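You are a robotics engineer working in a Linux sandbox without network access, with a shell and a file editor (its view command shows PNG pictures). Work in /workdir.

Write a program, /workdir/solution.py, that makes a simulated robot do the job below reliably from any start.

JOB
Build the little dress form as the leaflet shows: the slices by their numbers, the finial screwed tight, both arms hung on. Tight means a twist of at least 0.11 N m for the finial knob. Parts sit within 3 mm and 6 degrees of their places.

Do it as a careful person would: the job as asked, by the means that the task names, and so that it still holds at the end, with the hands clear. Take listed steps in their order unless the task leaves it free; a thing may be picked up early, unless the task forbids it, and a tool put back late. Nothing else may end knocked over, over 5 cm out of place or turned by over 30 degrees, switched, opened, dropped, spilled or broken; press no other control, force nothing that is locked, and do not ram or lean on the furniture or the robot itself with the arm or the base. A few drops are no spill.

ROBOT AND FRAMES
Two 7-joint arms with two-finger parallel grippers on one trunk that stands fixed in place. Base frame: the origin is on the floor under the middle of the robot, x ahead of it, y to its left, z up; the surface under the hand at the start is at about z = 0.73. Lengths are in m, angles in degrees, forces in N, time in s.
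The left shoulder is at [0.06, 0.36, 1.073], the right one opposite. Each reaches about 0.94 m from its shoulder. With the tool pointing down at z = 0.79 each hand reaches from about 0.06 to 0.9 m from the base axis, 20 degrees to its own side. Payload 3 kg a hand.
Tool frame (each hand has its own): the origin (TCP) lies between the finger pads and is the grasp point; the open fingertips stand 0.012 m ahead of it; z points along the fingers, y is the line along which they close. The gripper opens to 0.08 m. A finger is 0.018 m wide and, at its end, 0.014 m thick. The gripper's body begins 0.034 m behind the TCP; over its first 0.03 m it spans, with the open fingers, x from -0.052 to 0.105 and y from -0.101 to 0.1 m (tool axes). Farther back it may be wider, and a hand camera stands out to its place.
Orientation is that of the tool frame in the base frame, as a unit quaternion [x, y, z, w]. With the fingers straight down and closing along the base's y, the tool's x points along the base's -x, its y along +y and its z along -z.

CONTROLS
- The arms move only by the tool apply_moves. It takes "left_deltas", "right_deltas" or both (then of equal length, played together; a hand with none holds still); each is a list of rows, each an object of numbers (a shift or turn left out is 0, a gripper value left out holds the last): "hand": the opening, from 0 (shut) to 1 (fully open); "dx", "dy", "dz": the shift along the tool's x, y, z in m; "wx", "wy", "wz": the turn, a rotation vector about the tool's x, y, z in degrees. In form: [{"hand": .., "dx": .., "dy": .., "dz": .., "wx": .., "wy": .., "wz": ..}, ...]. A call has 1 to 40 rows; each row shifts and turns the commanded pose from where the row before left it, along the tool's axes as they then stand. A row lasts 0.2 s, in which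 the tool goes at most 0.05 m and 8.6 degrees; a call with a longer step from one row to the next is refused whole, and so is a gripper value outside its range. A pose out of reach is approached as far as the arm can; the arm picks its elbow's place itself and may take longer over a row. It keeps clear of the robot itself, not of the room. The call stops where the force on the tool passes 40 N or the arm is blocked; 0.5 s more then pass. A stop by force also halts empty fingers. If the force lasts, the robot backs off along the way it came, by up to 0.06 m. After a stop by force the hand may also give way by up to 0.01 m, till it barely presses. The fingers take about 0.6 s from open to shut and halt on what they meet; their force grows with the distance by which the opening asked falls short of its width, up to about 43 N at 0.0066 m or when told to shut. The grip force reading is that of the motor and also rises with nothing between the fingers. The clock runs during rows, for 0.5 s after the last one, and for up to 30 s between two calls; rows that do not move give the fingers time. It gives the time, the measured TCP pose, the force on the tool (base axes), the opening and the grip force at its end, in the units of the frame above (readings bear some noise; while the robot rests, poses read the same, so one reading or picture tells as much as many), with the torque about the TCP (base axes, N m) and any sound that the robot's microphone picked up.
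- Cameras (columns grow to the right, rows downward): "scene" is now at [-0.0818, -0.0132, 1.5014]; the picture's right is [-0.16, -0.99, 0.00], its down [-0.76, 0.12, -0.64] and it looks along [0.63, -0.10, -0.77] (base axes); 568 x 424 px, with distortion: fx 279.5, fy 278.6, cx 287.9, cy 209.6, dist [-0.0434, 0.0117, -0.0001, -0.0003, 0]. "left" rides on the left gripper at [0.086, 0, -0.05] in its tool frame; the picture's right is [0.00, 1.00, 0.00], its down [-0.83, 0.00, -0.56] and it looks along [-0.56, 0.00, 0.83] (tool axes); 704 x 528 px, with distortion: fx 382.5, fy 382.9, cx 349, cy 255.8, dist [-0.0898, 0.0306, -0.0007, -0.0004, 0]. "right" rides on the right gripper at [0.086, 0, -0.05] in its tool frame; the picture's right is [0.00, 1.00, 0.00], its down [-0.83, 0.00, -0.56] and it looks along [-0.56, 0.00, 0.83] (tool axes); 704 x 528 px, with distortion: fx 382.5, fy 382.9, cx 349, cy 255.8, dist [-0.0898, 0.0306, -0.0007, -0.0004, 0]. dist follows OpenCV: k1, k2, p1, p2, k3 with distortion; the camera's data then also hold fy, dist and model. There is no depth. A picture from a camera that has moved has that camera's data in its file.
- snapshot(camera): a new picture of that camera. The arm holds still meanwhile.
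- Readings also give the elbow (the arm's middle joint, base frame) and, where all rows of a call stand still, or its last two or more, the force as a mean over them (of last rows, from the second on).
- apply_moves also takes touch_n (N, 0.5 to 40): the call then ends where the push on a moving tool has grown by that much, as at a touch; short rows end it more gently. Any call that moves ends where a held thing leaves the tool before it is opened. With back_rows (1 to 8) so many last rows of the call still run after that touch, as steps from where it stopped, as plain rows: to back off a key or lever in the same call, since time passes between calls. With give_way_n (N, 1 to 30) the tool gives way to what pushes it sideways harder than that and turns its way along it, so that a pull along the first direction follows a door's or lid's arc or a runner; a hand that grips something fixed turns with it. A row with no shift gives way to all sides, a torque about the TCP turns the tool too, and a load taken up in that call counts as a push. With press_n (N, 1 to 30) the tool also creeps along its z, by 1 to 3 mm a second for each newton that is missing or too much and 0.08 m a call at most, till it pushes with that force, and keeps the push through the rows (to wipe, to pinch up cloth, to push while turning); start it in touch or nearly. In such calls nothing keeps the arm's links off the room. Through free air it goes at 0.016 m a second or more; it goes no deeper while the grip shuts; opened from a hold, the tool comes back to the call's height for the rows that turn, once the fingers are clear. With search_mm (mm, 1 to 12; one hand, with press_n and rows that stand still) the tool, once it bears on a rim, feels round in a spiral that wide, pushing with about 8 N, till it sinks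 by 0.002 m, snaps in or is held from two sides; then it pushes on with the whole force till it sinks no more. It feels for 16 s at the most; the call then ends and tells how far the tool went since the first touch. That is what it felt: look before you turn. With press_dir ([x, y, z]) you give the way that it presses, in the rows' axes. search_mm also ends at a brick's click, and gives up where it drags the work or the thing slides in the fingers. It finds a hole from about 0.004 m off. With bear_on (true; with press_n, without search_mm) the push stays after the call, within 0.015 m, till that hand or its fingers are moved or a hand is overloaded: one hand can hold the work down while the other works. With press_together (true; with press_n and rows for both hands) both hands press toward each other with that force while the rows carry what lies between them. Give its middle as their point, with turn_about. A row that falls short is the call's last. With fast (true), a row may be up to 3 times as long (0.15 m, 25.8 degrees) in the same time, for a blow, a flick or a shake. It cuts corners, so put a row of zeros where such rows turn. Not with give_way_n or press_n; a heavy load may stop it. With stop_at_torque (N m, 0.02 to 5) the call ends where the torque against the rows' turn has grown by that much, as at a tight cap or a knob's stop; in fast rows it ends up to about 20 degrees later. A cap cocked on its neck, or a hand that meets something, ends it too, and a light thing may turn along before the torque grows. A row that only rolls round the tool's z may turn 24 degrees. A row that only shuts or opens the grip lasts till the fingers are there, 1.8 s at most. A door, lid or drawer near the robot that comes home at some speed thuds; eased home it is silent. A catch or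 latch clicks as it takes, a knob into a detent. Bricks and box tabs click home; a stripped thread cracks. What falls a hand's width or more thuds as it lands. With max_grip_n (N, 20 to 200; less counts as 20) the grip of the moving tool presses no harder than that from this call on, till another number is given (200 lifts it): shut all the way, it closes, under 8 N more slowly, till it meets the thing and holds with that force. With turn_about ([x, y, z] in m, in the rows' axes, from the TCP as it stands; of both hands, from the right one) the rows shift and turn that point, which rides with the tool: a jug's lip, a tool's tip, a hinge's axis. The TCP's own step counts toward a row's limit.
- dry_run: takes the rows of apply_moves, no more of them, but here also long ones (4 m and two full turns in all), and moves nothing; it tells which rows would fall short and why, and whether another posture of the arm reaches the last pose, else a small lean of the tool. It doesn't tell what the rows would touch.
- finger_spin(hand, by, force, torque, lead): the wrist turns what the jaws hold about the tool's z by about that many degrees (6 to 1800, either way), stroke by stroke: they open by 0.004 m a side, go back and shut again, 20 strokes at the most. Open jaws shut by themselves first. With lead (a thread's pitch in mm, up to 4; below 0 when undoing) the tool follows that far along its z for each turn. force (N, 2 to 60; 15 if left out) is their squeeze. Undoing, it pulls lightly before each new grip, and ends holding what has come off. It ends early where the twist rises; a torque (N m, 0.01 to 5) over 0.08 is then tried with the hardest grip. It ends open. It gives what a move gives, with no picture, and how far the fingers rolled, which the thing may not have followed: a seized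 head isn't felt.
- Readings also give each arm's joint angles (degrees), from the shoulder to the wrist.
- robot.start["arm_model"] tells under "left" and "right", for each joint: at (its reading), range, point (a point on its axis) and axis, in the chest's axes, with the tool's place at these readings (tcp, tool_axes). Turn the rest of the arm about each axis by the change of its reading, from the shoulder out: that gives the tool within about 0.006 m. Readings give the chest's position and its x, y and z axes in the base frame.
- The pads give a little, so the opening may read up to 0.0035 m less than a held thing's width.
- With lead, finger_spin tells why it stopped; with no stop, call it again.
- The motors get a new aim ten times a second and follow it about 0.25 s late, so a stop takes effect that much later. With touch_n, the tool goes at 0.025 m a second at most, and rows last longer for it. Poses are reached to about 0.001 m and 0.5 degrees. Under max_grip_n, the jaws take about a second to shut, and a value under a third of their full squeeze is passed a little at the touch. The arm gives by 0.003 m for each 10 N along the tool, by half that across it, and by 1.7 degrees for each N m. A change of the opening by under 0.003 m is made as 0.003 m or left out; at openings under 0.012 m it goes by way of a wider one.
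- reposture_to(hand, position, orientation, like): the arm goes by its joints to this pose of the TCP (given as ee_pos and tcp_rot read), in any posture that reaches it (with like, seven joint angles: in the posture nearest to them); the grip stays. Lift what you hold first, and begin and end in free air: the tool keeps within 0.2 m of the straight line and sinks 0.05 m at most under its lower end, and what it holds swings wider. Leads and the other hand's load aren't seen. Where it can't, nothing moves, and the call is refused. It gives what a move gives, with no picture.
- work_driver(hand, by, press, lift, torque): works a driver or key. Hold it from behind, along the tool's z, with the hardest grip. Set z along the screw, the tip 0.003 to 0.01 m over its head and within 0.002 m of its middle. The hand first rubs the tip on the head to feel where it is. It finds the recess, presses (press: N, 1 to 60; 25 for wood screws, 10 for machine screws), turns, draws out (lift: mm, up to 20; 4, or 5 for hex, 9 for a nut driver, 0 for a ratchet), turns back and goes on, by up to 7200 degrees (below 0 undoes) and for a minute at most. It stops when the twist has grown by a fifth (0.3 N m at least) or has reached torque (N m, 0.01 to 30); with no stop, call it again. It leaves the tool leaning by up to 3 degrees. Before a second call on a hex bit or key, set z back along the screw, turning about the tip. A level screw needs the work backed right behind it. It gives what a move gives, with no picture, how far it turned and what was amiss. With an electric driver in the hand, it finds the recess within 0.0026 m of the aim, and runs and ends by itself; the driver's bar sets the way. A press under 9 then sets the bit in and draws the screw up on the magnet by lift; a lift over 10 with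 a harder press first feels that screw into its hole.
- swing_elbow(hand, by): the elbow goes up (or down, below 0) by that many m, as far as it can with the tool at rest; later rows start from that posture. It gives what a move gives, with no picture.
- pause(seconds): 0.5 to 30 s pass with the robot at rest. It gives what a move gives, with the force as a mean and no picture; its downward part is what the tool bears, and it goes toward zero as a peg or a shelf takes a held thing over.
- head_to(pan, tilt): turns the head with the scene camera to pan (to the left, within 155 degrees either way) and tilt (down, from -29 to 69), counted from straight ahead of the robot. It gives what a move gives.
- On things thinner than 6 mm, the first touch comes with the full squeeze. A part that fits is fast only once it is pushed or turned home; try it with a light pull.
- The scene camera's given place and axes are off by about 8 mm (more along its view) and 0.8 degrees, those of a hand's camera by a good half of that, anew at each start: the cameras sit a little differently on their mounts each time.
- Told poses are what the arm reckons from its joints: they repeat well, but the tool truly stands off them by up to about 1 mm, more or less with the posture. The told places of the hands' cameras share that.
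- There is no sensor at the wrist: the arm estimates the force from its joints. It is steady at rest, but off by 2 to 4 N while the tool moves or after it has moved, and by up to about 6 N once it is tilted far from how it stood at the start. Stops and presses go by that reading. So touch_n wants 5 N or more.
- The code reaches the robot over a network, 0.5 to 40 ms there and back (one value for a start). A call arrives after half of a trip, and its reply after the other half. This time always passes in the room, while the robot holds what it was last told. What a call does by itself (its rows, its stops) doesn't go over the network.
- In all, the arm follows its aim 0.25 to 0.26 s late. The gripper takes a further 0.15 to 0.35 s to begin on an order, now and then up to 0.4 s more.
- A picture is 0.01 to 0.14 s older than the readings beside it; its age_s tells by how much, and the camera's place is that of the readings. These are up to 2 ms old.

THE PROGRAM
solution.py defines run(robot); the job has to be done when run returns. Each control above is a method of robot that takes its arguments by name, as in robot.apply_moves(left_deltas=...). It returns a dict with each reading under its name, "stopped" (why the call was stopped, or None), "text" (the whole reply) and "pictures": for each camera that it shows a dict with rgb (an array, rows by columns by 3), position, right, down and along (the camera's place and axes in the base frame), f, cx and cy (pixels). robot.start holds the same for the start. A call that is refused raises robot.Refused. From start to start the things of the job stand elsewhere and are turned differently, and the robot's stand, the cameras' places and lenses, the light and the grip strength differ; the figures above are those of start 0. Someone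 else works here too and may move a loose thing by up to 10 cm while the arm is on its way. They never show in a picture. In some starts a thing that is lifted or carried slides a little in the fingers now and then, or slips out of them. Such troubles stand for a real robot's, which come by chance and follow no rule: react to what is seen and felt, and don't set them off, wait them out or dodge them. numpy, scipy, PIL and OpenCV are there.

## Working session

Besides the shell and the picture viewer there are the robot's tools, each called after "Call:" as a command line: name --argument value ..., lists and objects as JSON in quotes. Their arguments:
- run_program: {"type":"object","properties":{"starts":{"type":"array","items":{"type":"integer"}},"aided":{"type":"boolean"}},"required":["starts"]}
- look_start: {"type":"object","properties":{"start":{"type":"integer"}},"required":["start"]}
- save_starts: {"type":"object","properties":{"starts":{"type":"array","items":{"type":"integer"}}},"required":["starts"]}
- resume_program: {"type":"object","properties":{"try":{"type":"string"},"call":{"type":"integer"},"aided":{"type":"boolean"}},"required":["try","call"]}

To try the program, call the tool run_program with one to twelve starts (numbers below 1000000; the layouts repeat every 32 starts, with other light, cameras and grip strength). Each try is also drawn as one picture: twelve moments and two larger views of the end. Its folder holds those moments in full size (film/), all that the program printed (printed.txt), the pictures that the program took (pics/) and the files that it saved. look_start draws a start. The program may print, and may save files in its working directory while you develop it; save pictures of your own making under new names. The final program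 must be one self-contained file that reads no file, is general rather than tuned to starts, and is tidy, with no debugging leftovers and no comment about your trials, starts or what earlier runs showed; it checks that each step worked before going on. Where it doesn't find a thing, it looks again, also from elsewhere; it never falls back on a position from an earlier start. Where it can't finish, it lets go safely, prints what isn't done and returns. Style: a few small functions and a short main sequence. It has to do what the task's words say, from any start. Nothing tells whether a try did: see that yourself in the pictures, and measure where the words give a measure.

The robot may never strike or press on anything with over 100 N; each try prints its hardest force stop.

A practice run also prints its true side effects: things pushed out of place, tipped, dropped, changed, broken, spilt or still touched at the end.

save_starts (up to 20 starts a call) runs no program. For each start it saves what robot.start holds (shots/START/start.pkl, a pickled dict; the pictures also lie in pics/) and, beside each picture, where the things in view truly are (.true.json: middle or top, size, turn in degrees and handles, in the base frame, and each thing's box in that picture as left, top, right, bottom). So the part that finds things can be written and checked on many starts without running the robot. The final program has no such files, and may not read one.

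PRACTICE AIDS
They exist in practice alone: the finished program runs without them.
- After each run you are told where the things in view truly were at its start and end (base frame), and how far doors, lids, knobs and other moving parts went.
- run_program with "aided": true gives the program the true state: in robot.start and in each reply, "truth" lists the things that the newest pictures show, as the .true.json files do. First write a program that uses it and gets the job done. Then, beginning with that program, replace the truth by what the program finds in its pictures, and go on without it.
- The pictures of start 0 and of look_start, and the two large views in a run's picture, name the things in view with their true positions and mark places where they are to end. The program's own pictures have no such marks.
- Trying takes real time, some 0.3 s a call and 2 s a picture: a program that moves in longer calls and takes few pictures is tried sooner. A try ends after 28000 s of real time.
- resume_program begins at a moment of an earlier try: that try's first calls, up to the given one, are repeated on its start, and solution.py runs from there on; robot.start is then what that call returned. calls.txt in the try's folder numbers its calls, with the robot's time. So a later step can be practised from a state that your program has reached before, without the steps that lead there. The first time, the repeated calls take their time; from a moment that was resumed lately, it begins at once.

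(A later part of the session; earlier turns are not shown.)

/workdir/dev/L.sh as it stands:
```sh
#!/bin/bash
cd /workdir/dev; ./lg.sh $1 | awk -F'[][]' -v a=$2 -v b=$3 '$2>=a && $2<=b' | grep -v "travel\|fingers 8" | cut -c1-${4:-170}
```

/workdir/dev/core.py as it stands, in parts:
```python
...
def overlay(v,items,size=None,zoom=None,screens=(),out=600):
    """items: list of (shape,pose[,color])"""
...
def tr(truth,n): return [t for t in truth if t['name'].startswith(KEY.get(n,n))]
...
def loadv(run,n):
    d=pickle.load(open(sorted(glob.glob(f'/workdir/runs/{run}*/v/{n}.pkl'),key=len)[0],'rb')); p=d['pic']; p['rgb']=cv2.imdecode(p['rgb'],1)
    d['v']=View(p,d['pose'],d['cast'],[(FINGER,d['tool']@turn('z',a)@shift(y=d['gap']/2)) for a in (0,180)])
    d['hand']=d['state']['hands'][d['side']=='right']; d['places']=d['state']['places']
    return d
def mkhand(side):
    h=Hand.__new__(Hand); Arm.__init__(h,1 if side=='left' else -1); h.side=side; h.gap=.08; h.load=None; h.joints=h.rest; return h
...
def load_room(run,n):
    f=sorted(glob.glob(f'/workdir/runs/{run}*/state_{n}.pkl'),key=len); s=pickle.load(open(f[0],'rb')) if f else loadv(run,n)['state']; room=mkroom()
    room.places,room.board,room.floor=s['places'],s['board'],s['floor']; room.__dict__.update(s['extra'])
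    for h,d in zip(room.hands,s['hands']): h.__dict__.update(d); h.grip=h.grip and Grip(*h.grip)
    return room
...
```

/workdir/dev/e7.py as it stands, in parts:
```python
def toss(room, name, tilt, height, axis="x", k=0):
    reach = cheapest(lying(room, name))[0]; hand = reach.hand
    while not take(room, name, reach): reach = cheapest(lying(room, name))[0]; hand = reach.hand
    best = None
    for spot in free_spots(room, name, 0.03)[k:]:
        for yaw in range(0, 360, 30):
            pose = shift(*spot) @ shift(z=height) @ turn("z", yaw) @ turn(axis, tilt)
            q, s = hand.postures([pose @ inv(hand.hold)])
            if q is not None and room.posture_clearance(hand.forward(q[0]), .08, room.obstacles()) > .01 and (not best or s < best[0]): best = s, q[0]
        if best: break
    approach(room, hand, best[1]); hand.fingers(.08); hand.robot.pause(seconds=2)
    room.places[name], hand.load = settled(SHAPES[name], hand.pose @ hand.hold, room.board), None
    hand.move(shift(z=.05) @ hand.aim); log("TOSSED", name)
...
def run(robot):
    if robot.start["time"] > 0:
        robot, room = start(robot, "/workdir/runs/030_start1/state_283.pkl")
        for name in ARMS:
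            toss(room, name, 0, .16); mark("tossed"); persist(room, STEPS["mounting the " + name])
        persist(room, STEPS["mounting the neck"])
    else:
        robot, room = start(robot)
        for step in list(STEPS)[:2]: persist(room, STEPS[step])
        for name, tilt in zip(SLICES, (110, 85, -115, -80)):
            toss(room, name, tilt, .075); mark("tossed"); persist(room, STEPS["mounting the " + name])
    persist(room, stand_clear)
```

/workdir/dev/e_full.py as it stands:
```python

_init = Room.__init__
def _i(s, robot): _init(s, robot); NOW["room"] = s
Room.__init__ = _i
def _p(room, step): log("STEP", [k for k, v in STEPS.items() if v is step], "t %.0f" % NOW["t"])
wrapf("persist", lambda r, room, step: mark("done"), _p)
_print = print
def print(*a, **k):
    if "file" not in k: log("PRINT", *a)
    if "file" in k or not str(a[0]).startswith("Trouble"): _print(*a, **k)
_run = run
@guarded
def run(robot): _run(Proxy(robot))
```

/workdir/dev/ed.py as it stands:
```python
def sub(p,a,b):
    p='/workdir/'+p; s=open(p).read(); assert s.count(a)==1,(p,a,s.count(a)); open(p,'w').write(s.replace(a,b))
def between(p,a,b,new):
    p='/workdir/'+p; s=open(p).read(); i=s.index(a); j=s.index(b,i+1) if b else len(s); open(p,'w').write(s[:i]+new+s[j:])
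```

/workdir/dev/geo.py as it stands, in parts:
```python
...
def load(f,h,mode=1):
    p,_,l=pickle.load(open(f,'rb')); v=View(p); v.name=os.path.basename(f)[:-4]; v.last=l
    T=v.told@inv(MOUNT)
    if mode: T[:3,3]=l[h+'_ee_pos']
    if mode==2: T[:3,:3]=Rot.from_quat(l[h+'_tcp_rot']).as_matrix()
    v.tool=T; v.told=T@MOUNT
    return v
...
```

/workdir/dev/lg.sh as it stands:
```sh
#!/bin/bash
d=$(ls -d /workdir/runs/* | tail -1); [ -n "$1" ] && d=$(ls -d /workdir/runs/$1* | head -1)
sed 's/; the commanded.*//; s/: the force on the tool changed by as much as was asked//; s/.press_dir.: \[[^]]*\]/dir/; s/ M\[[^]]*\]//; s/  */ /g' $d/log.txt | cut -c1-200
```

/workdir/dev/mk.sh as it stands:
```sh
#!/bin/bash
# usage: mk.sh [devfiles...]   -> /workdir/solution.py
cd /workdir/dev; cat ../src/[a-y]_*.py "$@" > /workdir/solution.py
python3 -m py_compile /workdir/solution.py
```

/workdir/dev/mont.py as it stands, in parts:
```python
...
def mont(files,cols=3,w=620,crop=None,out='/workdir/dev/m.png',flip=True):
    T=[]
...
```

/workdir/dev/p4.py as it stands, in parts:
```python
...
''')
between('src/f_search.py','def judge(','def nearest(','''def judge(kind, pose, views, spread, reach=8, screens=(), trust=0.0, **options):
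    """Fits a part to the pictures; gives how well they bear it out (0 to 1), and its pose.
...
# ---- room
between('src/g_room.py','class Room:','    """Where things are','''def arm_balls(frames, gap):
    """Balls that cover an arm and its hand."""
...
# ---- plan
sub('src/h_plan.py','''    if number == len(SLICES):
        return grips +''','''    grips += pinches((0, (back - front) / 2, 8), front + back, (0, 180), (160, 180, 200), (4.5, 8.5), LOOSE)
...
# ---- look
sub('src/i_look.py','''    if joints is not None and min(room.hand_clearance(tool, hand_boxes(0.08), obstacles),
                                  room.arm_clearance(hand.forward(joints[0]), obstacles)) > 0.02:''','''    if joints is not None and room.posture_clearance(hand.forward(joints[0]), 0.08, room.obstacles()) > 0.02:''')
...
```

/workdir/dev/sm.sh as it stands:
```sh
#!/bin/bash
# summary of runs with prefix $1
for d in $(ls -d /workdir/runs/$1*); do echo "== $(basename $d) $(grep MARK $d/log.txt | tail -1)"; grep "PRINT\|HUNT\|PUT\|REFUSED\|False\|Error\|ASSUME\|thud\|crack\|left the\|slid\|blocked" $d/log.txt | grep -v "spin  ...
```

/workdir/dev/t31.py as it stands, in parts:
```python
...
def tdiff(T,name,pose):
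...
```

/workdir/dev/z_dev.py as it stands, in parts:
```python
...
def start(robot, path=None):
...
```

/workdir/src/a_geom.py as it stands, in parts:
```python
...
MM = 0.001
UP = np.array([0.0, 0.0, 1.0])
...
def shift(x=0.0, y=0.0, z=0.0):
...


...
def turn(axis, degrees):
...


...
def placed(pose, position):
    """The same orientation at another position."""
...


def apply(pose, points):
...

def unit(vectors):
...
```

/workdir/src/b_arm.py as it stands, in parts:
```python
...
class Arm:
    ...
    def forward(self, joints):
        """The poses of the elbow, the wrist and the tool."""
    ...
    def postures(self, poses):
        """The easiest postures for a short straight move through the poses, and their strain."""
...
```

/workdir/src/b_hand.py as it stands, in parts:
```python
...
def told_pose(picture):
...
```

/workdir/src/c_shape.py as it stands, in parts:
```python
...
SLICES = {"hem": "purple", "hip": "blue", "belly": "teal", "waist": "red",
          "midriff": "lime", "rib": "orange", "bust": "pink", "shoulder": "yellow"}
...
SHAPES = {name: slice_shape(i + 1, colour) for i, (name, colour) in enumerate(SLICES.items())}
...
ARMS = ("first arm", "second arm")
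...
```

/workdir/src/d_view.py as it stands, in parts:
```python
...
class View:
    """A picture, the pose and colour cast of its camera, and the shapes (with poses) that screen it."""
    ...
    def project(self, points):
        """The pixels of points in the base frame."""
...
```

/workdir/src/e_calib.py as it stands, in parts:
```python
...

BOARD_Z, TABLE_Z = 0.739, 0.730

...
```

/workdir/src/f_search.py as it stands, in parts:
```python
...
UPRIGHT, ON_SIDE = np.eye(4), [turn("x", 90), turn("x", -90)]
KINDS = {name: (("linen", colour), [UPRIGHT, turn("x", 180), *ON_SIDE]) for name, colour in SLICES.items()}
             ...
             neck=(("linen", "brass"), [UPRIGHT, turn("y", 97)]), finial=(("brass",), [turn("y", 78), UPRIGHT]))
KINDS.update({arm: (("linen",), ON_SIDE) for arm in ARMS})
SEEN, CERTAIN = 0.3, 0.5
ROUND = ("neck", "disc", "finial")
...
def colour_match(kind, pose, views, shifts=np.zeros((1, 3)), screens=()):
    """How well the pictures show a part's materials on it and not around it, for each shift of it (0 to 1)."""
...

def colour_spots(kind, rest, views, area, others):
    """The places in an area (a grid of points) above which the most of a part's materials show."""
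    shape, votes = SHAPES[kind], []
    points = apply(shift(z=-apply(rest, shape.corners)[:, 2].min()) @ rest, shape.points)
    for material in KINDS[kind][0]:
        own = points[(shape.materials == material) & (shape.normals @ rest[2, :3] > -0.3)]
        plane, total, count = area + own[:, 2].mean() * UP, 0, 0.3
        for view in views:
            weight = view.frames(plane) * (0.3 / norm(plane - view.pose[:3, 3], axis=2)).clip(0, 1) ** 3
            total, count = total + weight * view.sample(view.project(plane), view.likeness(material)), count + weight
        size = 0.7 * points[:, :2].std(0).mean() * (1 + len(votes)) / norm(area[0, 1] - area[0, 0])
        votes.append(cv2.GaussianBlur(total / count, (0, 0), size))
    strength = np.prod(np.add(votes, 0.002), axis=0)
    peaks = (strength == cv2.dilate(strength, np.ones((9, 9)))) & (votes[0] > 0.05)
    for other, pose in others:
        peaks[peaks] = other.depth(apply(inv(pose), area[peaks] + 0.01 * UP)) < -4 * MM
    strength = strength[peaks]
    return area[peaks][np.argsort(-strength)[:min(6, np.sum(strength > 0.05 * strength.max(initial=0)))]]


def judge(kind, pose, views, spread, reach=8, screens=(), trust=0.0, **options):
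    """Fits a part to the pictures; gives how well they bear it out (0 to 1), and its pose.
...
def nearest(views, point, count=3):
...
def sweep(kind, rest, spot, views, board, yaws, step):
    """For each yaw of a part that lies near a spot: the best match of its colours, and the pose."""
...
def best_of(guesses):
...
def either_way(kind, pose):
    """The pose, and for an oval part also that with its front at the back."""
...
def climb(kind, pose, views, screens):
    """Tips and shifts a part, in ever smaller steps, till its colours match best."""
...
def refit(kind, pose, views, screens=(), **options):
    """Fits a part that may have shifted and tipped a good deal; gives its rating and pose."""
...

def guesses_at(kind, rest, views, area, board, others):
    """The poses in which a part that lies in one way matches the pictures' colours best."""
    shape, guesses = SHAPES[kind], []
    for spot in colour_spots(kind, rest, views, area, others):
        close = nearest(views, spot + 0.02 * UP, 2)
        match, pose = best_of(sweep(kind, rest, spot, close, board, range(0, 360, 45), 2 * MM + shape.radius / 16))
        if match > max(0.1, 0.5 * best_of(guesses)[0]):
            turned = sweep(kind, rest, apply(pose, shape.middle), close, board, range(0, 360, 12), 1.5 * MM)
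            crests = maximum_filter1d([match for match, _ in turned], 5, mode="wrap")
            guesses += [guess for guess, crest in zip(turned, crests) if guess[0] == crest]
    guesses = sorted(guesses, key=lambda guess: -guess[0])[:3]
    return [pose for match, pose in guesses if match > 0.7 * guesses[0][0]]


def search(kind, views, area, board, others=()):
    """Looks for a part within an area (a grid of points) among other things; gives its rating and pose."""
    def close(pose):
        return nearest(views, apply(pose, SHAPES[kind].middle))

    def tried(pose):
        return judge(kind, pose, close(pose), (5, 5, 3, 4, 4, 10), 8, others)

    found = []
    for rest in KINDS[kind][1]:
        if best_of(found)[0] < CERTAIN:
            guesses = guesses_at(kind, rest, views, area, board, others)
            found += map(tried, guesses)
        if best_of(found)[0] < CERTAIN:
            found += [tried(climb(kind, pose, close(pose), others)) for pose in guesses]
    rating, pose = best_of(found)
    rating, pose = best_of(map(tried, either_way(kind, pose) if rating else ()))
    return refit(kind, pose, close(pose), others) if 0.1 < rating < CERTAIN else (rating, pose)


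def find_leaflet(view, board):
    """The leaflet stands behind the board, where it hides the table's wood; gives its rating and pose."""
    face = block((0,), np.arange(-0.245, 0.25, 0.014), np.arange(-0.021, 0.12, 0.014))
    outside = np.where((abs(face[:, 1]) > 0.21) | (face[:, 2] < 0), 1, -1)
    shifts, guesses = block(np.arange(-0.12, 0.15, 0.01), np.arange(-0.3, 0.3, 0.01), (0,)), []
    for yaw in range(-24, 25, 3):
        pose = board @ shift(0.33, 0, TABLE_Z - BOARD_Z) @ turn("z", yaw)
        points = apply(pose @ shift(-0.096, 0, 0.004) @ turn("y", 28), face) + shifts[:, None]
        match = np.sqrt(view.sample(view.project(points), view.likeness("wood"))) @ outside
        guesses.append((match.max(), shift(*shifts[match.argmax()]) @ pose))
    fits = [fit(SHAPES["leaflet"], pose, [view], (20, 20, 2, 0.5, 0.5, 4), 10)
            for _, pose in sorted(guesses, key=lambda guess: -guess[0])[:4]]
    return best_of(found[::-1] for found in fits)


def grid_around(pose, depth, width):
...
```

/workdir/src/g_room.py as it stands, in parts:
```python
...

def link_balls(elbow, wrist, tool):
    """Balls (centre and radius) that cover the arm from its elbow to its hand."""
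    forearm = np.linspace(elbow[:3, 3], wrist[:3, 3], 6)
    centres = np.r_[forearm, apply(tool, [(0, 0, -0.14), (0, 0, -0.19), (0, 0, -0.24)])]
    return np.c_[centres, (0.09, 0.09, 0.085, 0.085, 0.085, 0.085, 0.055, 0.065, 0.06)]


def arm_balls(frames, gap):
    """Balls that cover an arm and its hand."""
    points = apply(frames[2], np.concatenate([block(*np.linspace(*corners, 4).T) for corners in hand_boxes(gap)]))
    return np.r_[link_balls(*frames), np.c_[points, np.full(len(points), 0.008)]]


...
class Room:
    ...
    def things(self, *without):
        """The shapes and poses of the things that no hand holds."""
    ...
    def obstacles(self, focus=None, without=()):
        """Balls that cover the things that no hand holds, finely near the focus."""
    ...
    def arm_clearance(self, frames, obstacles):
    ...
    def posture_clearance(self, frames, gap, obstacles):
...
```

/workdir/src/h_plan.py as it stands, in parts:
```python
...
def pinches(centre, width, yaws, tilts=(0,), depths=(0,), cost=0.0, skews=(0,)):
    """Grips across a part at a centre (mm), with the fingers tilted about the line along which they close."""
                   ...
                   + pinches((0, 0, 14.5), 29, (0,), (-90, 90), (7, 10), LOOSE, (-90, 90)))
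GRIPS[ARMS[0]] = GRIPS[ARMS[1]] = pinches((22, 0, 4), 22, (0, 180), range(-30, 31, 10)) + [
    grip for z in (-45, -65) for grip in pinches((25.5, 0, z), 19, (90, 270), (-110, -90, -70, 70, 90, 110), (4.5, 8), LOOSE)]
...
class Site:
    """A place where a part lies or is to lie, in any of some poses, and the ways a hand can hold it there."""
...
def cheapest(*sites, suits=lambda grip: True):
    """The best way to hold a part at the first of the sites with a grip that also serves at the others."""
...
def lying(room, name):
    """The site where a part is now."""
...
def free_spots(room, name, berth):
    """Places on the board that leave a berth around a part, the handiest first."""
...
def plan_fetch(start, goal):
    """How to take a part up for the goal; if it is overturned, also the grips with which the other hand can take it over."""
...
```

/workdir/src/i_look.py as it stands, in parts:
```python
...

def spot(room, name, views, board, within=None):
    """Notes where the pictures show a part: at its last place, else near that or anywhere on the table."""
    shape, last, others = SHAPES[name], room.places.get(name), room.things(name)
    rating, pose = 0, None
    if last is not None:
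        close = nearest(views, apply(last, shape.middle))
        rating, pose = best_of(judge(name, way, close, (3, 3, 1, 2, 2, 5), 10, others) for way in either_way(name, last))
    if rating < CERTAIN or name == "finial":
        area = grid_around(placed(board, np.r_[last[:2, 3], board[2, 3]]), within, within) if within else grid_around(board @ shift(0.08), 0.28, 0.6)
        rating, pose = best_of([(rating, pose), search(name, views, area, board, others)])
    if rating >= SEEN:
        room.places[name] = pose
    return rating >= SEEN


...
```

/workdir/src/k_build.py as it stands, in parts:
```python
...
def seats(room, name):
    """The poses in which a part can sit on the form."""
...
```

View /workdir/dev/m.png

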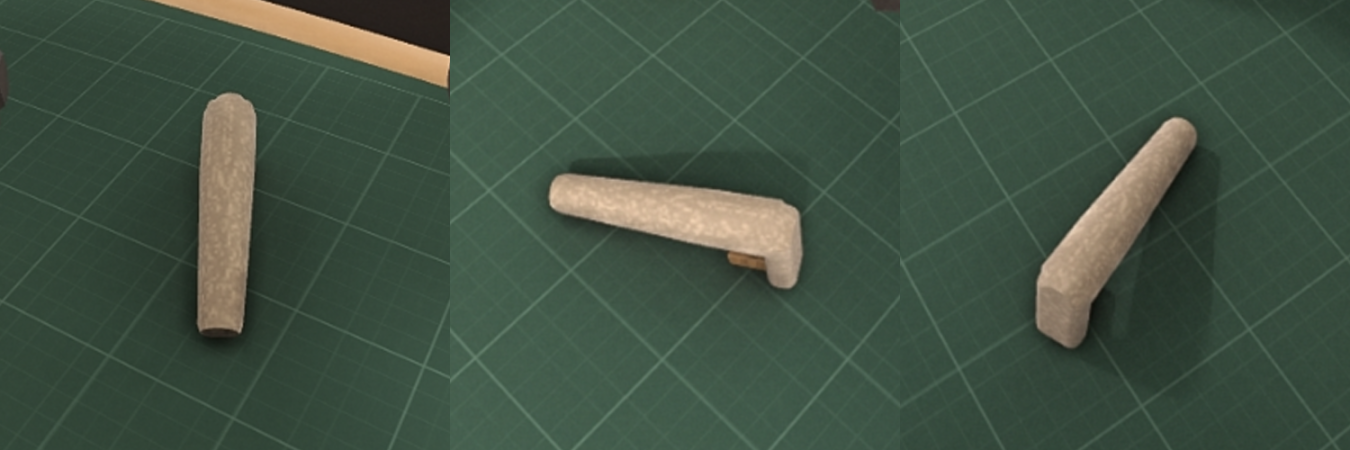

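```bash
cd /workdir/dev; cat > p6.py <<'EOF'
from ed import *
sub('src/f_search.py','KINDS.update({arm: (("linen",), ON_SIDE) for arm in ARMS})','KINDS.update({arm: (("linen",), [*ON_SIDE, turn("y", -73)]) for arm in ARMS})')
sub('src/h_plan.py','pinches((22, 0, 4), 22, (0, 180), range(-30, 31, 10))','pinches((22, 0, 4), 22, (0, 180), range(-50, 51, 10))')
EOF
python3 p6.py; cat > t36.py <<'EOF'
from t31 import *
run,name=sys.argv[1:3]
for ns in sys.argv[3:]:
    D=[loadv(run,int(n)) for n in ns.split(',')]; R=load_room(run,int(ns.split(',')[0])); t0=time.time()
    T=[t for d in D for t in d['truth']]; ok=spot(R,name,[d['v'] for d in D],D[0]['hand']['board'],.2); P=R.places[name]
    print(ns,ok,'%.2f'%judge(name,P,[d['v'] for d in D],(1,1,1,1,1,1),5,R.things(name))[0],tdiff(T,name,P),'%.0fs'%(time.time()-t0))
    if ok:
        r=plan_fetch(lying(R,name),Site(R,name,seats(R,name))); print(r and (r[0].hand.side,r[0].grip.width,r[0].grip.cost,r[0].cost,len(r[1])))
mont([overlay(d['v'],[(SHAPES[name],P)],out=400) for d in D],len(D),400)
EOF
python3 t36.py 032 "first arm" 306 313,316
```

```text
306 True 0.22 209.6/-8/12 11s
None
313,316 False 0.00 59.4/3/-72 15s
```

```bash
cd /workdir/dev; cat > t37.py <<'EOF'
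from t31 import *
D=[loadv('032',n) for n in (313,316)]; R=load_room('032',313); V=[d['v'] for d in D]; name='first arm'; B=D[0]['hand']['board']; T=[t for d in D for t in d['truth']]
area=grid_around(placed(B,np.r_[R.places[name][:2,3],B[2,3]]),.2,.2); others=R.things(name)
for rest in KINDS[name][1]:
    print(colour_spots(name,rest,V,area,others).round(3).tolist())
    for P in guesses_at(name,rest,V,area,B,others):
        q,Q=judge(name,P,V,(5,5,3,4,4,10),8,others); print('  %.2f'%colour_match(name,P,V)[0],tdiff(T,name,P),'%.2f'%q,tdiff(T,name,Q))
t=[t for t in tr(T,'arm') if t['tilt']>20][0]
G=sweep(name,KINDS[name][1][2],np.array(t['centre']),V,B,range(0,360,12),5*MM); q,P=best_of(G); print(q,tdiff(T,name,P)); q,Q=judge(name,P,V,(5,5,3,4,4,10),8,others); print(q)
mont([overlay(v,[(SHAPES[name],X)],out=400) for v in V for X in (P,Q)],4,400)
EOF
python3 t37.py
```

```text
[[0.236, -0.177, 0.739], [0.396, -0.342, 0.739], [0.633, -0.233, 0.739], [0.635, -0.317, 0.739], [0.383, -0.122, 0.739]]
  0.49 256.8/-27/18 0.15 258.6/-22/21
  0.48 211.5/11/6 0.04 212.4/14/7
  0.42 2.1/-75/18 0.09 2.7/-76/17
[[0.236, -0.177, 0.739], [0.396, -0.342, 0.739], [0.633, -0.233, 0.739], [0.635, -0.317, 0.739], [0.383, -0.122, 0.739]]
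  0.62 216.1/117/18 0.06 217.0/114/18
  0.52 256.0/-39/18 0.09 259.5/-33/18
[[0.244, -0.185, 0.739], [0.392, -0.342, 0.739], [0.235, -0.125, 0.739], [0.633, -0.229, 0.739], [0.635, -0.321, 0.739], [0.435, -0.517, 0.739]]
  0.53 212.0/69/1 0.10 210.9/48/3
  0.48 209.3/103/13 0.09 211.3/101/11
  0.47 251.0/45/1 0.09 251.6/41/-0
0.5687818167106977 1.0/-3/1
0.8208625712580957
```

```bash
cd /workdir/dev; cat > p7.py <<'EOF'
from ed import *
between('src/f_search.py','def guesses_at(','def find_leaflet(','''def guesses_at(kind, rest, views, area, board, others):
    """For a part that lies in one way: at each likely spot, the poses that match the pictures' colours best."""
    shape, least = SHAPES[kind], 0.1
    for spot in colour_spots(kind, rest, views, area, others):
        close, yaws = nearest(views, spot + 0.02 * UP, 2), range(0, 360, 15 if kind in ARMS else 45)
        match, pose = best_of(sweep(kind, rest, spot, close, board, yaws, 2 * MM + shape.radius / 14))
        if match > least:
            turned = sweep(kind, rest, apply(pose, shape.middle), close, board, range(0, 360, 12), 1.5 * MM)
            matches = np.array([match for match, _ in turned])
            crests = (matches == maximum_filter1d(matches, 5, mode="wrap")) & (matches >= 0.7 * matches.max())
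            least = max(least, 0.4 * matches.max())
            yield [turned[index][1] for index in np.argsort(-matches) if crests[index]][:3]


def search(kind, views, area, board, others=()):
    """Looks for a part within an area (a grid of points) among other things; gives its rating and pose."""
    def close(pose):
        return nearest(views, apply(pose, SHAPES[kind].middle))

    def tried(pose):
        return judge(kind, pose, close(pose), (5, 5, 3, 4, 4, 10), 8, others)

    found, rough = [], []
    for poses in (poses for rest in KINDS[kind][1] for poses in guesses_at(kind, rest, views, area, board, others)):
        found += map(tried, poses)
        rough.append(poses[0])
        if best_of(found)[0] > CERTAIN + 0.15:
            break
    for pose in rough:
        if best_of(found)[0] < CERTAIN:
            found.append(tried(climb(kind, pose, close(pose), others)))
    rating, pose = best_of(found)
    rating, pose = best_of(map(tried, either_way(kind, pose) if rating else ()))
    return refit(kind, pose, close(pose), others) if 0.1 < rating < CERTAIN else (rating, pose)


''')
sub('src/f_search.py','def colour_spots(kind, rest, views, area, others):','def colour_spots(kind, rest, views, area, board, others):')
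sub('src/f_search.py','colour_spots(kind, rest, views, area, others):\n        close','colour_spots(kind, rest, views, area, board, others):\n        close')
sub('src/f_search.py','''        votes.append(cv2.GaussianBlur(total / count, (0, 0), size))''','''        votes.append(cv2.GaussianBlur(total / count * (apply(inv(board), area)[..., 0] > TABLE_FRONT), (0, 0), size))''')
sub('src/e_calib.py','BOARD_Z, TABLE_Z = 0.739, 0.730','BOARD_Z, TABLE_Z, TABLE_FRONT = 0.739, 0.730, -0.2')
sub('src/i_look.py','''def spot(room, name, views, board, within=None):''','''def spot(room, name, views, board, within=None):''')
EOF
python3 p7.py; python3 t36.py 032 "first arm" 306 313,316; (python3 t31.py 027_start8 027_start1 027_start16 > o1.txt &  python3 t31.py 20 25 11 > o2.txt; wait); cat o1.txt o2.txt | sed 's/ [0-2]\.[0-9]\/-\?[01]\/-\?[01] / /g'
```

```text
306 True 0.81 1.9/0/-0 3s
('left', 0.022, 0.8333333333333334, np.float64(0.5260578167007604), 0)
313,316 True 0.82 1.2/0/0 3s
('left', 0.022, 0.8333333333333334, np.float64(0.5332371745380883), 0)
027_start8 95s sta 0.64 | hem 0.76 | hip 0.67 | bel 0.64 | wai 0.70 | mid 0.62 | rib 0.69 | bus 0.78 | sho 0.66 | nec 0.41 | fin 0.83 0.8/0/-4
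027_start1 16s sta 0.61 | hem 0.75 | hip 0.74 | bel 0.67 | wai 0.74 | mid 0.69 | rib 0.68 | bus 0.76 | sho 0.65 | nec 0.71 | fin 0.74 1.2/0/-3
027_start16 33s sta 0.65 | hem 0.72 | hip 0.70 | bel 0.68 | wai 0.70 | mid 0.70 | rib 0.52 | bus 0.77 | sho 0.71 | nec 0.52 | fin 0.68 2.0/0/-11
20 67s sta 0.60 | hem 0.77 | hip 0.64 | bel 0.65 | wai 0.61 | mid 0.69 | rib 0.51 | bus 0.73 | sho 0.68 | nec 0.75 | fin 0.57 4.4/0/-40
25 56s sta 0.67 | hem 0.72 | hip 0.61 | bel 0.69 | wai 0.63 | mid 0.69 | rib 0.53 | bus 0.78 | sho 0.67 | nec 0.71 | fin 0.58 0.8/0/-6
11 98s sta 0.56 | hem 0.79 | hip 0.48 | bel 0.62 | wai 0.60 | mid 0.67 | rib 0.60 | bus 0.72 | sho 0.65 | nec 0.58 | fin 0.71 1.5/0/-3
```

```bash
cd /workdir/dev; python3 - <<'EOF'
from ed import *
sub('src/f_search.py','> CERTAIN + 0.15:','> CERTAIN + 0.15 * (kind in ROUND):')
sub('dev/e7.py','toss(room, name, tilt, .075)','toss(room, name, tilt, .12, "y")')
sub('dev/e7.py','zip(SLICES, (110, 85, -115, -80))','zip(SLICES, (120, 95, -125, -90))')
sub('dev/e7.py','''        for name in ARMS:
            toss(room, name, 0, .16); mark''','''        for name, tilt in zip(ARMS, (0, 30)):
            toss(room, name, tilt, .16); mark''')
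EOF
./mk.sh z_dev.py e_full.py e7.py
```

```text
(no output)
```

Call:
resume_program --try "030_start1" --call 283 --aided true

```text
start 1: the program ran to its end; ended at 788 s after 200 calls; force stops 0; side effects: none; picture: runs/033_start1/film.png
truly, at the start (base frame, m): dress form stand middle [0.496, -0.126, 0.78], turned 25.0 degrees; hem slice middle [0.563, -0.288, 0.753], turned -84.0 degrees; hip slice middle [0.301, 0.198, 0.753], turned -145.0 degrees; belly slice middle [0.453, -0.436, 0.753], turned 136.0 degrees; waist slice middle [0.551, 0.124, 0.753], turned -10.0 degrees; midriff slice middle [0.349, -0.327, 0.753], turned 154.0 degrees; rib slice middle [0.566, 0.239, 0.753], turned -66.0 degrees; bust slice middle [0.483, 0.026, 0.753], turned 0.0 degrees; shoulder slice middle [0.285, -0.497, 0.754], turned 85.0 degrees; form neck middle [0.347, 0.295, 0.759], turned -70.0 degrees; neck disc middle [0.311, -0.119, 0.749], turned -89.0 degrees; form arm middle [0.534, -0.519, 0.797], turned -89.0 degrees; form arm middle [0.531, -0.42, 0.797], turned 91.0 degrees; finial knob middle [0.267, -0.148, 0.75], turned -32.0 degrees; green work board middle [0.426, -0.116, 0.782], turned -89.0 degrees; dress form leaflet middle [0.75, -0.11, 0.863], turned -91.0 degrees
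truly, at the end (base frame, m): dress form stand middle [0.496, -0.126, 0.78], turned 25.0 degrees; hem slice middle [0.495, -0.125, 0.828], turned 26.0 degrees; hip slice middle [0.496, -0.124, 0.848], turned 26.0 degrees; belly slice middle [0.496, -0.125, 0.868], turned 26.0 degrees; waist slice middle [0.497, -0.127, 0.888], turned 27.0 degrees; midriff slice middle [0.498, -0.128, 0.907], turned 27.0 degrees; rib slice middle [0.498, -0.128, 0.927], turned 27.0 degrees; bust slice middle [0.498, -0.128, 0.947], turned 27.0 degrees; shoulder slice middle [0.496, -0.125, 0.968], turned 28.0 degrees; form neck middle [0.495, -0.124, 0.993], turned -62.0 degrees; neck disc middle [0.311, -0.119, 0.749], turned -89.0 degrees; form arm middle [0.452, -0.148, 0.936], turned -152.0 degrees; form arm middle [0.539, -0.102, 0.936], turned 28.0 degrees; finial knob middle [0.268, -0.146, 0.75], turned 58.0 degrees
```

```bash
cd /workdir/dev; ./sm.sh 033 140 | head -40; ./L.sh 033 283 999 150 | grep -v "move\|fingers\|hold" | head -70
```

```text
== 033_start1 [483] MARK done real 485
3.3 2.2 -4.7 
[283] TAKE first arm right w22 tilt 2 cost 0.13
[288] judge first arm 0.73 [ 0.13 0.78 0. 0.68 -0.02 -0.02] T [-0.6 1.7 -0.6] yaw 0.2 tilt 1.2/3
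[295] judge first arm 0.81 [-0.49 -0.6 -0.54 -0.47 0.41 0.73] T [-0.6 1.2 -0.8] yaw -0.1 tilt 1.8/2
[295] refit first arm 0.82 s 0.867 [-0.51 -0.55 -0.86 -0.68 0.35 1.01] T [-0.7 1.3 -1.1] yaw 0.2 tilt 2.0/2
[299] TOSSED first arm
[299] MARK tossed real 23
[299] STEP ['mounting the first arm'] t 438
[299] TAKE first arm left w22 tilt -0 cost 0.06
[306] judge first arm 0.15 [-2.4 -0.33 0.31 -0.21 -1.59 2.23] T [34.9 23.4 39.1] yaw 1.3 tilt 1.6/72
[306] search first arm 0.54 T [-39.2 -22.8 5.7] yaw -179.1 tilt 66.5/72
[306] TAKE first arm right w22 tilt 56 cost 1.20
[312] reposture_to the right forearm leant on something, up to 12 N
[313] pause the right forearm leant on something, up to 8 N
[314] judge first arm 0.16 [ 0.83 1.1 -0.33 0.41 -0.34 0.16] T [-38.4 -21.7 5.4] yaw -178.6 tilt 66.0/72
[314] search first arm 0.89 T [-0.2 1.1 0.5] yaw -0.7 tilt 72.4/72
[314] TAKE first arm right w22 tilt 52 cost 2.49
[316] reposture_to the right forearm leant on something, up to 5 N
[321] judge first arm 0.86 [ 0.53 -0.85 -0.46 -0.44 0.65 0.02] T [0.4 0.3 0. ] yaw -0.6 tilt 71.6/72
[328] judge first arm 0.81 [0.23 0.12 0.09 0.18 0.68 0.02] T [ 1.4 -0. -0.1] yaw 1.8 tilt 71.0/72
[328] refit first arm 0.84 s 0.861 [ 0.3 0.2 0.38 0.22 1.12 -0.01] T [1.4 0.1 0.2] yaw 1.1 tilt 70.6/72
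[335] judge first arm 0.53 [ 0. -0.04 -0.08 0.08 -0.04 -0.27] T [ 0.7 -0.5 -0.9] yaw 0.3 tilt 0.7/0
[335] refit first arm 0.54 s 0.858 [-0.02 -0.03 -0.09 0.12 -0.06 -0.41] T [ 0.6 -0.5 -0.9] yaw 0.1 tilt 0.7/0
[335] judge shoulder 0.45 [ 0.9 0.85 -0.02 0.01 0. -3.26] T [0.4 0.2 0.7] yaw -0.2 tilt 0.0/0
[338] judge first arm 0.54 [ 0.12 0.07 -0. 0.05 -0.13 -0.03] T [ 0.7 0.1 -0.7] yaw -0.0 tilt 0.1/1
[338] refit first arm 0.53 s 0.859 [ 0.32 0.16 0.04 0.03 -0.09 -0.04] T [ 0.9 0.2 -0.7] yaw -0.0 tilt 0.2/1
[340] HEIGHT [0.3 0.2 3.3]
[346] refit first arm 0.73 s 1.000 [-2.3 0.67 0.24 -0.32 3.38 0.15] T [0.3 0.8 0.2] yaw -1.0 tilt 3.4/3
[346] SEATED first arm True
[346] MARK done real 128
[346] TAKE second arm right w22 tilt -2 cost 0.07
[350] judge second arm 0.84 [-0.38 0.98 0.18 2.15 0.47 -0.4 ] T [-0.3 0.5 -0.3] yaw 0.3 tilt 3.7/3
[357] judge second arm 0.81 [-0.64 -0.57 -0.63 -0.86 0.42 -0.57] T [-0.2 0.5 -0.5] yaw 0.6 tilt 2.9/2
[357] refit second arm 0.86 s 0.856 [-0.62 -1.92 -0.29 0.37 0.39 -0.82] T [-0.2 -0.8 -0.2] yaw 0.4 tilt 4.1/2
[363] TOSSED second arm
[363] MARK tossed real 157
[363] STEP ['mounting the second arm'] t 544
[363] TAKE second arm left w19 tilt 40 cost 3.77
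[371] judge second arm 0.00 [ 1.18 1.6 0.44 1.8 0.11 -1.45] T [15.4 42.1 36.4] yaw -74.7 tilt 30.1/88
[371] search second arm 0.88 T [-10.6 -0.2 -2.7] yaw -89.2 tilt 73.0/88
[371] TAKE second arm right w22 tilt 53 cost 2.09
[381] judge second arm 0.46 [ 0.62 3.03 -0.5 0.09 -2.05 -0.84] T [-10. 2.8 -3.2] yaw -83.5 tilt 73.6/88
[381] search second arm 0.90 T [0.1 0.3 0.1] yaw -0.0 tilt 87.0/88
[381] TAKE second arm left w19 tilt -3 cost 3.27
[390] judge second arm 0.85 [-0.23 -0.84 -0.14 0.87 0.79 -0.01] T [-0.1 -0.5 -0. ] yaw -0.0 tilt 87.6/88
[397] judge second arm 0.62 [ 0.77 -0.33 0.32 -0.06 -0.02 -0.98] T [-1.7 0.5 -0.2] yaw 0.1 tilt 87.5/88
[397] refit second arm 0.57 s 0.848 [ 1.06 0.41 0.92 0.27 -0.04 -1.02] T [-1.4 1.3 0.4] yaw 0.0 tilt 87.8/88
[403] judge second arm 0.33 [ 0.29 -0.02 -0.01 0.48 -0.31 -0.08] T [-2.2 -1.4 -0. ] yaw -0.2 tilt 46.9/47
[403] refit second arm 0.63 s 0.849 [1.5 1.35 0.02 0.24 0.26 0.1 ] T [-1. 0. 0.] yaw 0.1 tilt 47.0/47
[405] judge second arm 0.31 [ 0.93 0.54 -0.76 0. 0.19 0.06] T [-0.1 0.5 -0.7] yaw 0.2 tilt 47.0/47
[417] judge second arm 0.56 [ 0.13 -0.15 0.07 -0.16 0.63 0.03] T [-1. 0.4 -0.8] yaw 0.2 tilt 47.2/47
[417] refit second arm 0.61 s 0.847 [ 0.81 -0.59 0.32 -0.58 0.5 -0.35] T [-0.3 -0. -0.5] yaw -0.2 tilt 46.7/47
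[421] judge second arm 0.71 [ 0. -0.03 0.22 0. 0.11 -0.18] T [-0.8 -0.3 -0.4] yaw -0.8 tilt 1.0/0
[421] refit second arm 0.71 s 0.846 [ 0.66 0.05 0.83 -0.02 -0.52 -0.4 ] T [-0.1 -0.2 0.2] yaw -1.0 tilt 0.4/0
[421] judge shoulder 0.52 [-0.16 -0.02 -0.37 0.02 0.02 1.22] T [0.2 0.2 0.3] yaw -0.0 tilt 0.0/0
[424] judge second arm 0.55 [ 0.01 -0.02 0.14 -0.01 0.03 -0.22] T [-1. -0.7 0.1] yaw -0.4 tilt 0.2/1
[424] refit second arm 0.60 s 0.843 [ 1.76 -0.31 1.24 -0.66 -2.02 -0.21] T [ 0.8 -1. 1.2] yaw -0.6 tilt 2.1/1
[426] HEIGHT [-0.3 -0.4 2.2]
[433] refit second arm 0.70 s 1.000 [ 0.85 -0.43 0.07 0.8 -2.16 0.63] T [-1.1 0.8 -0.3] yaw 0.6 tilt 2.3/2
[433] SEATED second arm True
[433] MARK done real 343
[433] STEP ['mounting the neck'] t 697
[433] TAKE neck right w30 tilt -0 cost 0.01
[439] judge neck 0.79 [-0.12 -0.01 -0.24 -0.13 0.03 0.52] T [-0.9 0. -0.1] yaw 70.7 tilt 0.0/0
[446] judge neck 0.63 [-0.07 0.28 0.05 -0.16 0.12 0.04] T [-0.2 0.5 -0. ] yaw 131.6 tilt 0.2/0
[446] refit neck 0.61 s 0.924 [ 0.05 0.51 -0.1 -0.23 0.18 0.48] T [-0. 0.7 -0.2] yaw 132.0 tilt 0.3/0
[469] judge neck 0.21 [-0.14 -0.25 -0.32 -0.24 -0.12 -0. ] T [-0.6 -0.5 3.1] yaw 91.9 tilt 0.6/1
[469] refit neck 0.63 s 0.910 [-0.18 -0.15 -3.17 -0.37 0.2 -0.28] T [-0.7 -0.3 0.2] yaw 92.2 tilt 0.8/1
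[469] judge shoulder 0.55 [-0.15 -0.29 -0.1 -0.01 -0.01 1.5 ] T [ 0. -0.1 0.2] yaw -0.5 tilt 0.0/0
[472] judge neck 0.63 [-0. 0.06 -0.03 -0.03 -0.04 -0.02] T [-0.7 -0.2 0.2] yaw 92.0 tilt 0.3/0
[472] refit neck 0.63 s 0.913 [ 0.02 0.14 -0.08 -0.05 -0.03 -0.29] T [-0.7 -0.1 0.1] yaw 91.7 tilt 0.3/0
```

```bash
cd /workdir/dev; ./lg.sh 033 | awk -F'[][]' '$2>=307 && $2<=320' | grep -v judge | cut -c1-150; cat > t38.py <<'EOF'
from core import *
for n in (314,321):
    d=loadv('033',n); R=load_room('033',n); h=R.hands[1]; F=h.forward(h.joints); print(h.joints); b=link_balls(*F); print(np.c_[b,apply(inv(R.board),b[:,:3])].round(3)); print(R.arm_clearance(F,R.obstacles()))
EOF
python3 t38.py
```

```text
[310] travel l [ -4. -42. 0. 130. 0. 92. -4.] dq 0.3 t 464
[312] reposture_to the right forearm leant on something, up to 12 N
[312] travel r [ 10. 26. 2. 128. -16. 82. -8.] dq 0.8 t 467
[313] pause the right forearm leant on something, up to 8 N
[314] search first arm 0.89 T [-0.2 1.1 0.5] yaw -0.7 tilt 72.4/72
[314] TAKE first arm right w22 tilt 52 cost 2.49
[315] apply_moves the right forearm leant on something, up to 6 N
[316] reposture_to the right forearm leant on something, up to 5 N
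[319] travel r [ -1. 4. -9. 170. 135. 48. 6.] dq 2.5 t 479
[  9.4  26.5   2.7 127.5 -16.3  81.7  -7.8]
[[ 0.27 -0.32  1.32  0.09 -0.16 -0.2   0.58]
 [ 0.32 -0.31  1.26  0.09 -0.11 -0.19  0.52]
 [ 0.37 -0.3   1.2   0.09 -0.06 -0.18  0.46]
 [ 0.41 -0.29  1.13  0.09 -0.02 -0.17  0.4 ]
 [ 0.46 -0.28  1.07  0.09  0.03 -0.16  0.33]
 [ 0.51 -0.27  1.01  0.09  0.08 -0.15  0.27]
 [ 0.51 -0.28  0.9   0.06  0.08 -0.16  0.16]
 [ 0.54 -0.26  0.93  0.07  0.11 -0.14  0.19]
 [ 0.58 -0.24  0.96  0.06  0.15 -0.12  0.22]]
0.031411997979640144
[  0.9   3.8 -11.2 170.2 134.9  48.6   6.4]
[[ 0.16 -0.37  1.38  0.09 -0.27 -0.25  0.64]
 [ 0.19 -0.38  1.31  0.09 -0.24 -0.26  0.57]
 [ 0.21 -0.39  1.23  0.09 -0.22 -0.26  0.49]
 [ 0.23 -0.39  1.16  0.09 -0.2  -0.27  0.42]
 [ 0.26 -0.4   1.08  0.09 -0.17 -0.28  0.34]
 [ 0.28 -0.4   1.01  0.09 -0.15 -0.28  0.27]
 [ 0.29 -0.41  0.9   0.06 -0.14 -0.29  0.16]
 [ 0.25 -0.43  0.93  0.07 -0.18 -0.31  0.19]
 [ 0.22 -0.45  0.96  0.06 -0.21 -0.33  0.22]]
0.10267613212509899
```

```bash
cd /workdir/dev; cat > t39.py <<'EOF'
from core import *
I=[]
for s in sys.argv[1:]:
    st=pickle.load(open(f'/workdir/shots/{s}/start.pkl','rb')); p=st['pictures']['scene']; v=View(p,told_pose(p)); im=cv2.resize(np.ascontiguousarray(p['rgb'][...,::-1]),None,fx=1.5,fy=1.5,interpolation=cv2.INTER_CUBIC)
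    for side in ('left','right'):
        h=mkhand(side); F=h.forward(np.array(st[side+'_joint angles']))
        for b in link_balls(*F):
            c=v.project(b[:3]); z=apply(inv(v.pose),b[:3])[2]
            if z>.1:
                d=unit(b[:3]-v.pose[:3,3]); u=unit(np.cross(d,UP)); w=np.cross(d,u); a=np.linspace(0,6.3,40)[:,None]
                cv2.polylines(im,[(v.project(b[:3]+b[3]*(np.cos(a)*u+np.sin(a)*w))*1.5).astype(np.int32)],False,(255,255,0),1,cv2.LINE_AA)
    I.append(im)
mont(I,2,850)
EOF
ls ../shots | tr '\n' ' '; python3 t39.py 0 5
```

```text
0 1 10 11 12 13 14 15 16 17 18 19 2 20 21 22 23 24 25 26 27 28 29 3 30 31 4 5 6 7 8 9 
```

View /workdir/dev/m.png

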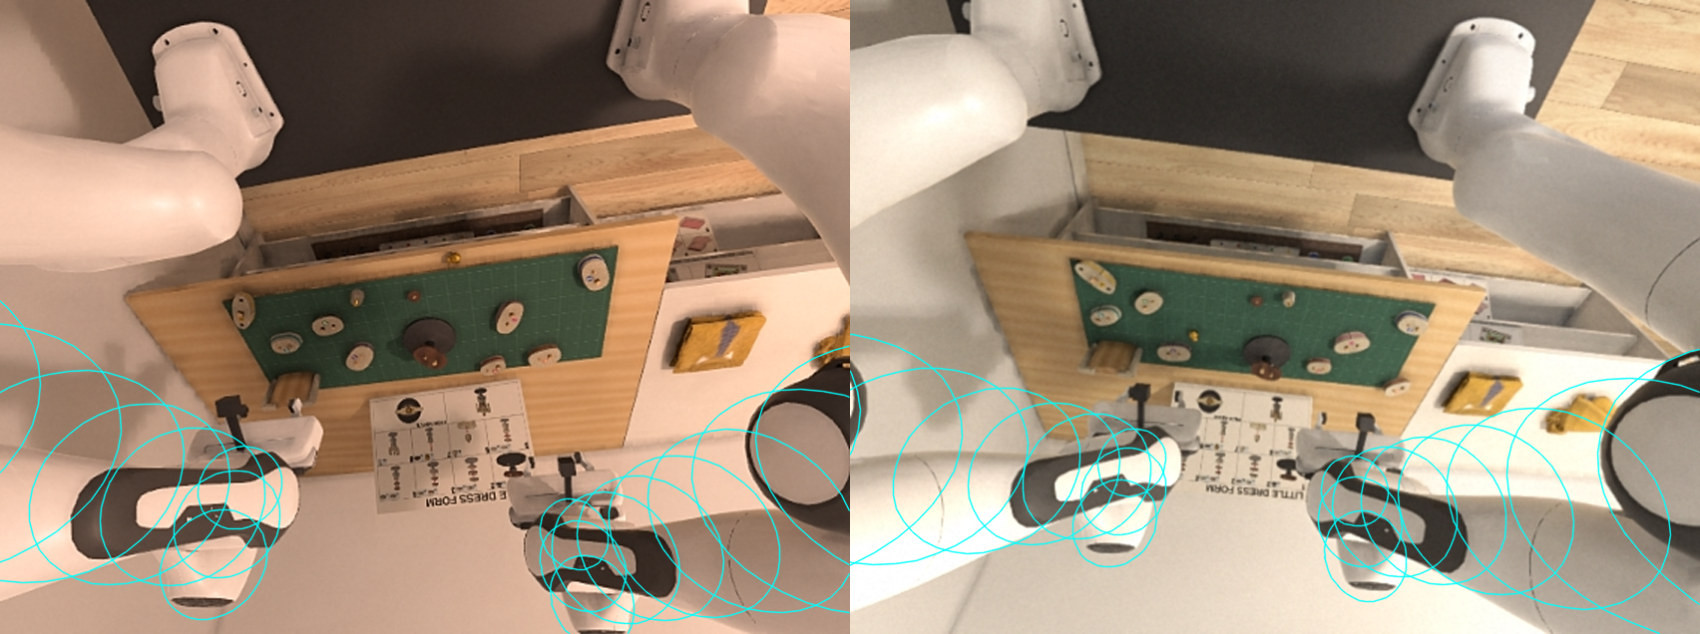

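```bash
cd /workdir/dev; python3 - <<'EOF'
from ed import *
between('src/g_room.py','def link_balls(','def arm_balls(','''# Along the forearm, which bulges to the left: how far to that side, how far back from the wrist, and the radius.
FOREARM_BALLS = MM * np.array([(0, 0, 68), (75, 0, 68), (75, 60, 60), (45, 120, 70), (20, 180, 75), (0, 250, 75), (0, 320, 85)])


def link_balls(elbow, wrist, tool):
    """Balls (centre and radius) that cover the arm from its elbow to its hand."""
    forearm = wrist[:3, 3] + FOREARM_BALLS[:, :2] @ (wrist[:3, 1], -elbow[:3, 2])
    centres = np.r_[apply(elbow, [(0, -0.055, 0), (0, 0.055, 0)]), forearm, apply(tool, np.outer((-0.14, -0.19, -0.24), UP))]
    return np.c_[centres, np.r_[0.085, 0.085, FOREARM_BALLS[:, 2], 0.06, 0.065, 0.06]]


''')
sub('src/f_search.py','(kind in ROUND):','(kind not in SLICES):')
EOF
python3 t38.py | grep -v "^ \[\|^\[\["; ./mk.sh z_dev.py e_full.py e7.py; (timeout 900 python3 t15.py > o1.txt 2>&1 &)
```

```text
[  9.4  26.5   2.7 127.5 -16.3  81.7  -7.8]
-0.02017815943436138
[  0.9   3.8 -11.2 170.2 134.9  48.6   6.4]
0.09767613212509899
```

Call:
run_program --starts '[0]' --aided true

```text
start 0: the program ran to its end; ended at 103 s after 57 calls; force stops 0; side effects: df hem is still touched; picture: runs/034_start0/film.png
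truly, at the start (base frame, m): dress form stand middle [0.596, -0.096, 0.78], turned 40.0 degrees; hem slice middle [0.623, -0.276, 0.753], turned -39.0 degrees; hip slice middle [0.463, 0.282, 0.753], turned 21.0 degrees; belly slice middle [0.55, -0.446, 0.753], turned 95.0 degrees; waist slice middle [0.712, 0.051, 0.753], turned 111.0 degrees; midriff slice middle [0.505, -0.322, 0.753], turned -78.0 degrees; rib slice middle [0.697, 0.18, 0.753], turned 104.0 degrees; bust slice middle [0.554, 0.1, 0.753], turned 158.0 degrees; shoulder slice middle [0.434, -0.504, 0.754], turned 157.0 degrees; form neck middle [0.442, -0.236, 0.759], turned 100.0 degrees; neck disc middle [0.46, -0.11, 0.749], turned -90.0 degrees; form arm middle [0.675, -0.515, 0.797], turned -90.0 degrees; form arm middle [0.675, -0.415, 0.797], turned 90.0 degrees; finial knob middle [0.382, -0.011, 0.741], turned -176.0 degrees; dress form leaflet middle [0.895, -0.084, 0.863], turned -88.0 degrees; green work board middle [0.575, -0.11, 0.782], turned -90.0 degrees
truly, at the end (base frame, m): dress form stand middle [0.596, -0.096, 0.78], turned 40.0 degrees; hem slice middle [0.623, -0.275, 0.797], turned -39.0 degrees; hip slice middle [0.463, 0.282, 0.753], turned 21.0 degrees; belly slice middle [0.55, -0.446, 0.753], turned 95.0 degrees; waist slice middle [0.712, 0.051, 0.753], turned 111.0 degrees; midriff slice middle [0.505, -0.322, 0.753], turned -78.0 degrees; rib slice middle [0.697, 0.18, 0.753], turned 104.0 degrees; bust slice middle [0.554, 0.1, 0.753], turned 158.0 degrees; shoulder slice middle [0.434, -0.504, 0.754], turned 157.0 degrees; form neck middle [0.442, -0.236, 0.759], turned 100.0 degrees; neck disc middle [0.46, -0.11, 0.749], turned -90.0 degrees;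 form arm middle [0.675, -0.515, 0.797], turned -90.0 degrees; form arm middle [0.675, -0.415, 0.797], turned 90.0 degrees; finial knob middle [0.382, -0.011, 0.741], turned -176.0 degrees; green work board middle [0.575, -0.11, 0.782], turned -90.0 degrees; dress form leaflet middle [0.895, -0.084, 0.863], turned -88.0 degrees
EXC TypeError("'NoneType' object is not subscriptable") call 57
```

```bash
cd /workdir/dev; cat o1.txt | cut -c1-200; ./sm.sh 034 140 | head -30; ./L.sh 034 44 999 130 | grep "TOSS\|TAKE\|search\|SEAT\|leant\|Trace" | head -60
```

```text
0 29s 
1 31s 
2 23s STAND [-49. -13.   0.] l w55 t-0
3 31s STAND [-26.  22.  25.] l w55 t-0
4 23s wais l w11 t20 => r w38 t-0
== 034_start0 [46] MARK done real 133
TypeError: 'NoneType' object is not subscriptable
[57] PRINT EXC TypeError("'NoneType' object is not subscriptable") call 57

[46] TAKE hem right w38 tilt 0 cost 0.01
[57] Traceback (most recent call last):
```

```bash
cd /workdir/dev; sed -i 's/free_spots(room, name, 0.03)\[k:\]/free_spots(room, name, 0.012) + [room.places[name][:3, 3]]/' e7.py; ./mk.sh z_dev.py e_full.py e7.py; cat > t40.py <<'EOF'
from core import *
R=load_room('034',46); name='hem'; r=cheapest(lying(R,name))[0]; h=r.hand; print(len(free_spots(R,name,.012)),len(free_spots(R,name,.03)))
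for tilt in (120,-120,95,-95):
  for ax in 'xy':
    print(tilt,ax,[(lambda q: None if q is None else round(R.posture_clearance(h.forward(q[0]),.08,R.obstacles()),2))(h.postures([shift(.55,-.25,.86)@turn('z',y)@turn(ax,tilt)@r.grip.pose])[0]) for y in range(0,360,30)])
EOF
python3 t40.py | sed 's/np.float64//g'
```

```text
12 12
120 x [(-0.08), (-0.08), None, None, None, None, None, (-0.08), (-0.08), (-0.08), (-0.08), (-0.08)]
120 y [None, None, (-0.08), (-0.08), (-0.08), (-0.08), (-0.08), (-0.08), (-0.08), (-0.08), (-0.08), None]
-120 x [(-0.08), (-0.08), (-0.08), (-0.08), (-0.08), (-0.08), (-0.08), (-0.08), None, None, None, (-0.08)]
-120 y [(-0.07), (-0.07), (-0.07), (-0.07), None, None, None, None, (-0.07), (-0.07), (-0.07), (-0.07)]
95 x [(-0.0), (-0.06), (-0.0), None, None, (-0.04), (-0.03), (-0.01), (0.0), (-0.0), (-0.0), (-0.0)]
95 y [None, None, (-0.04), (-0.03), (0.0), (-0.0), (-0.0), (-0.0), (-0.0), (-0.0), (-0.06), (-0.0)]
-95 x [(-0.03), (-0.01), (0.01), (0.01), (0.03), (0.03), (0.01), (-0.06), (-0.01), None, None, (-0.03)]
-95 y [(-0.0), (-0.0), (-0.0), (-0.0), (-0.06), None, None, None, (-0.03), (-0.03), (0.0), (-0.0)]
```

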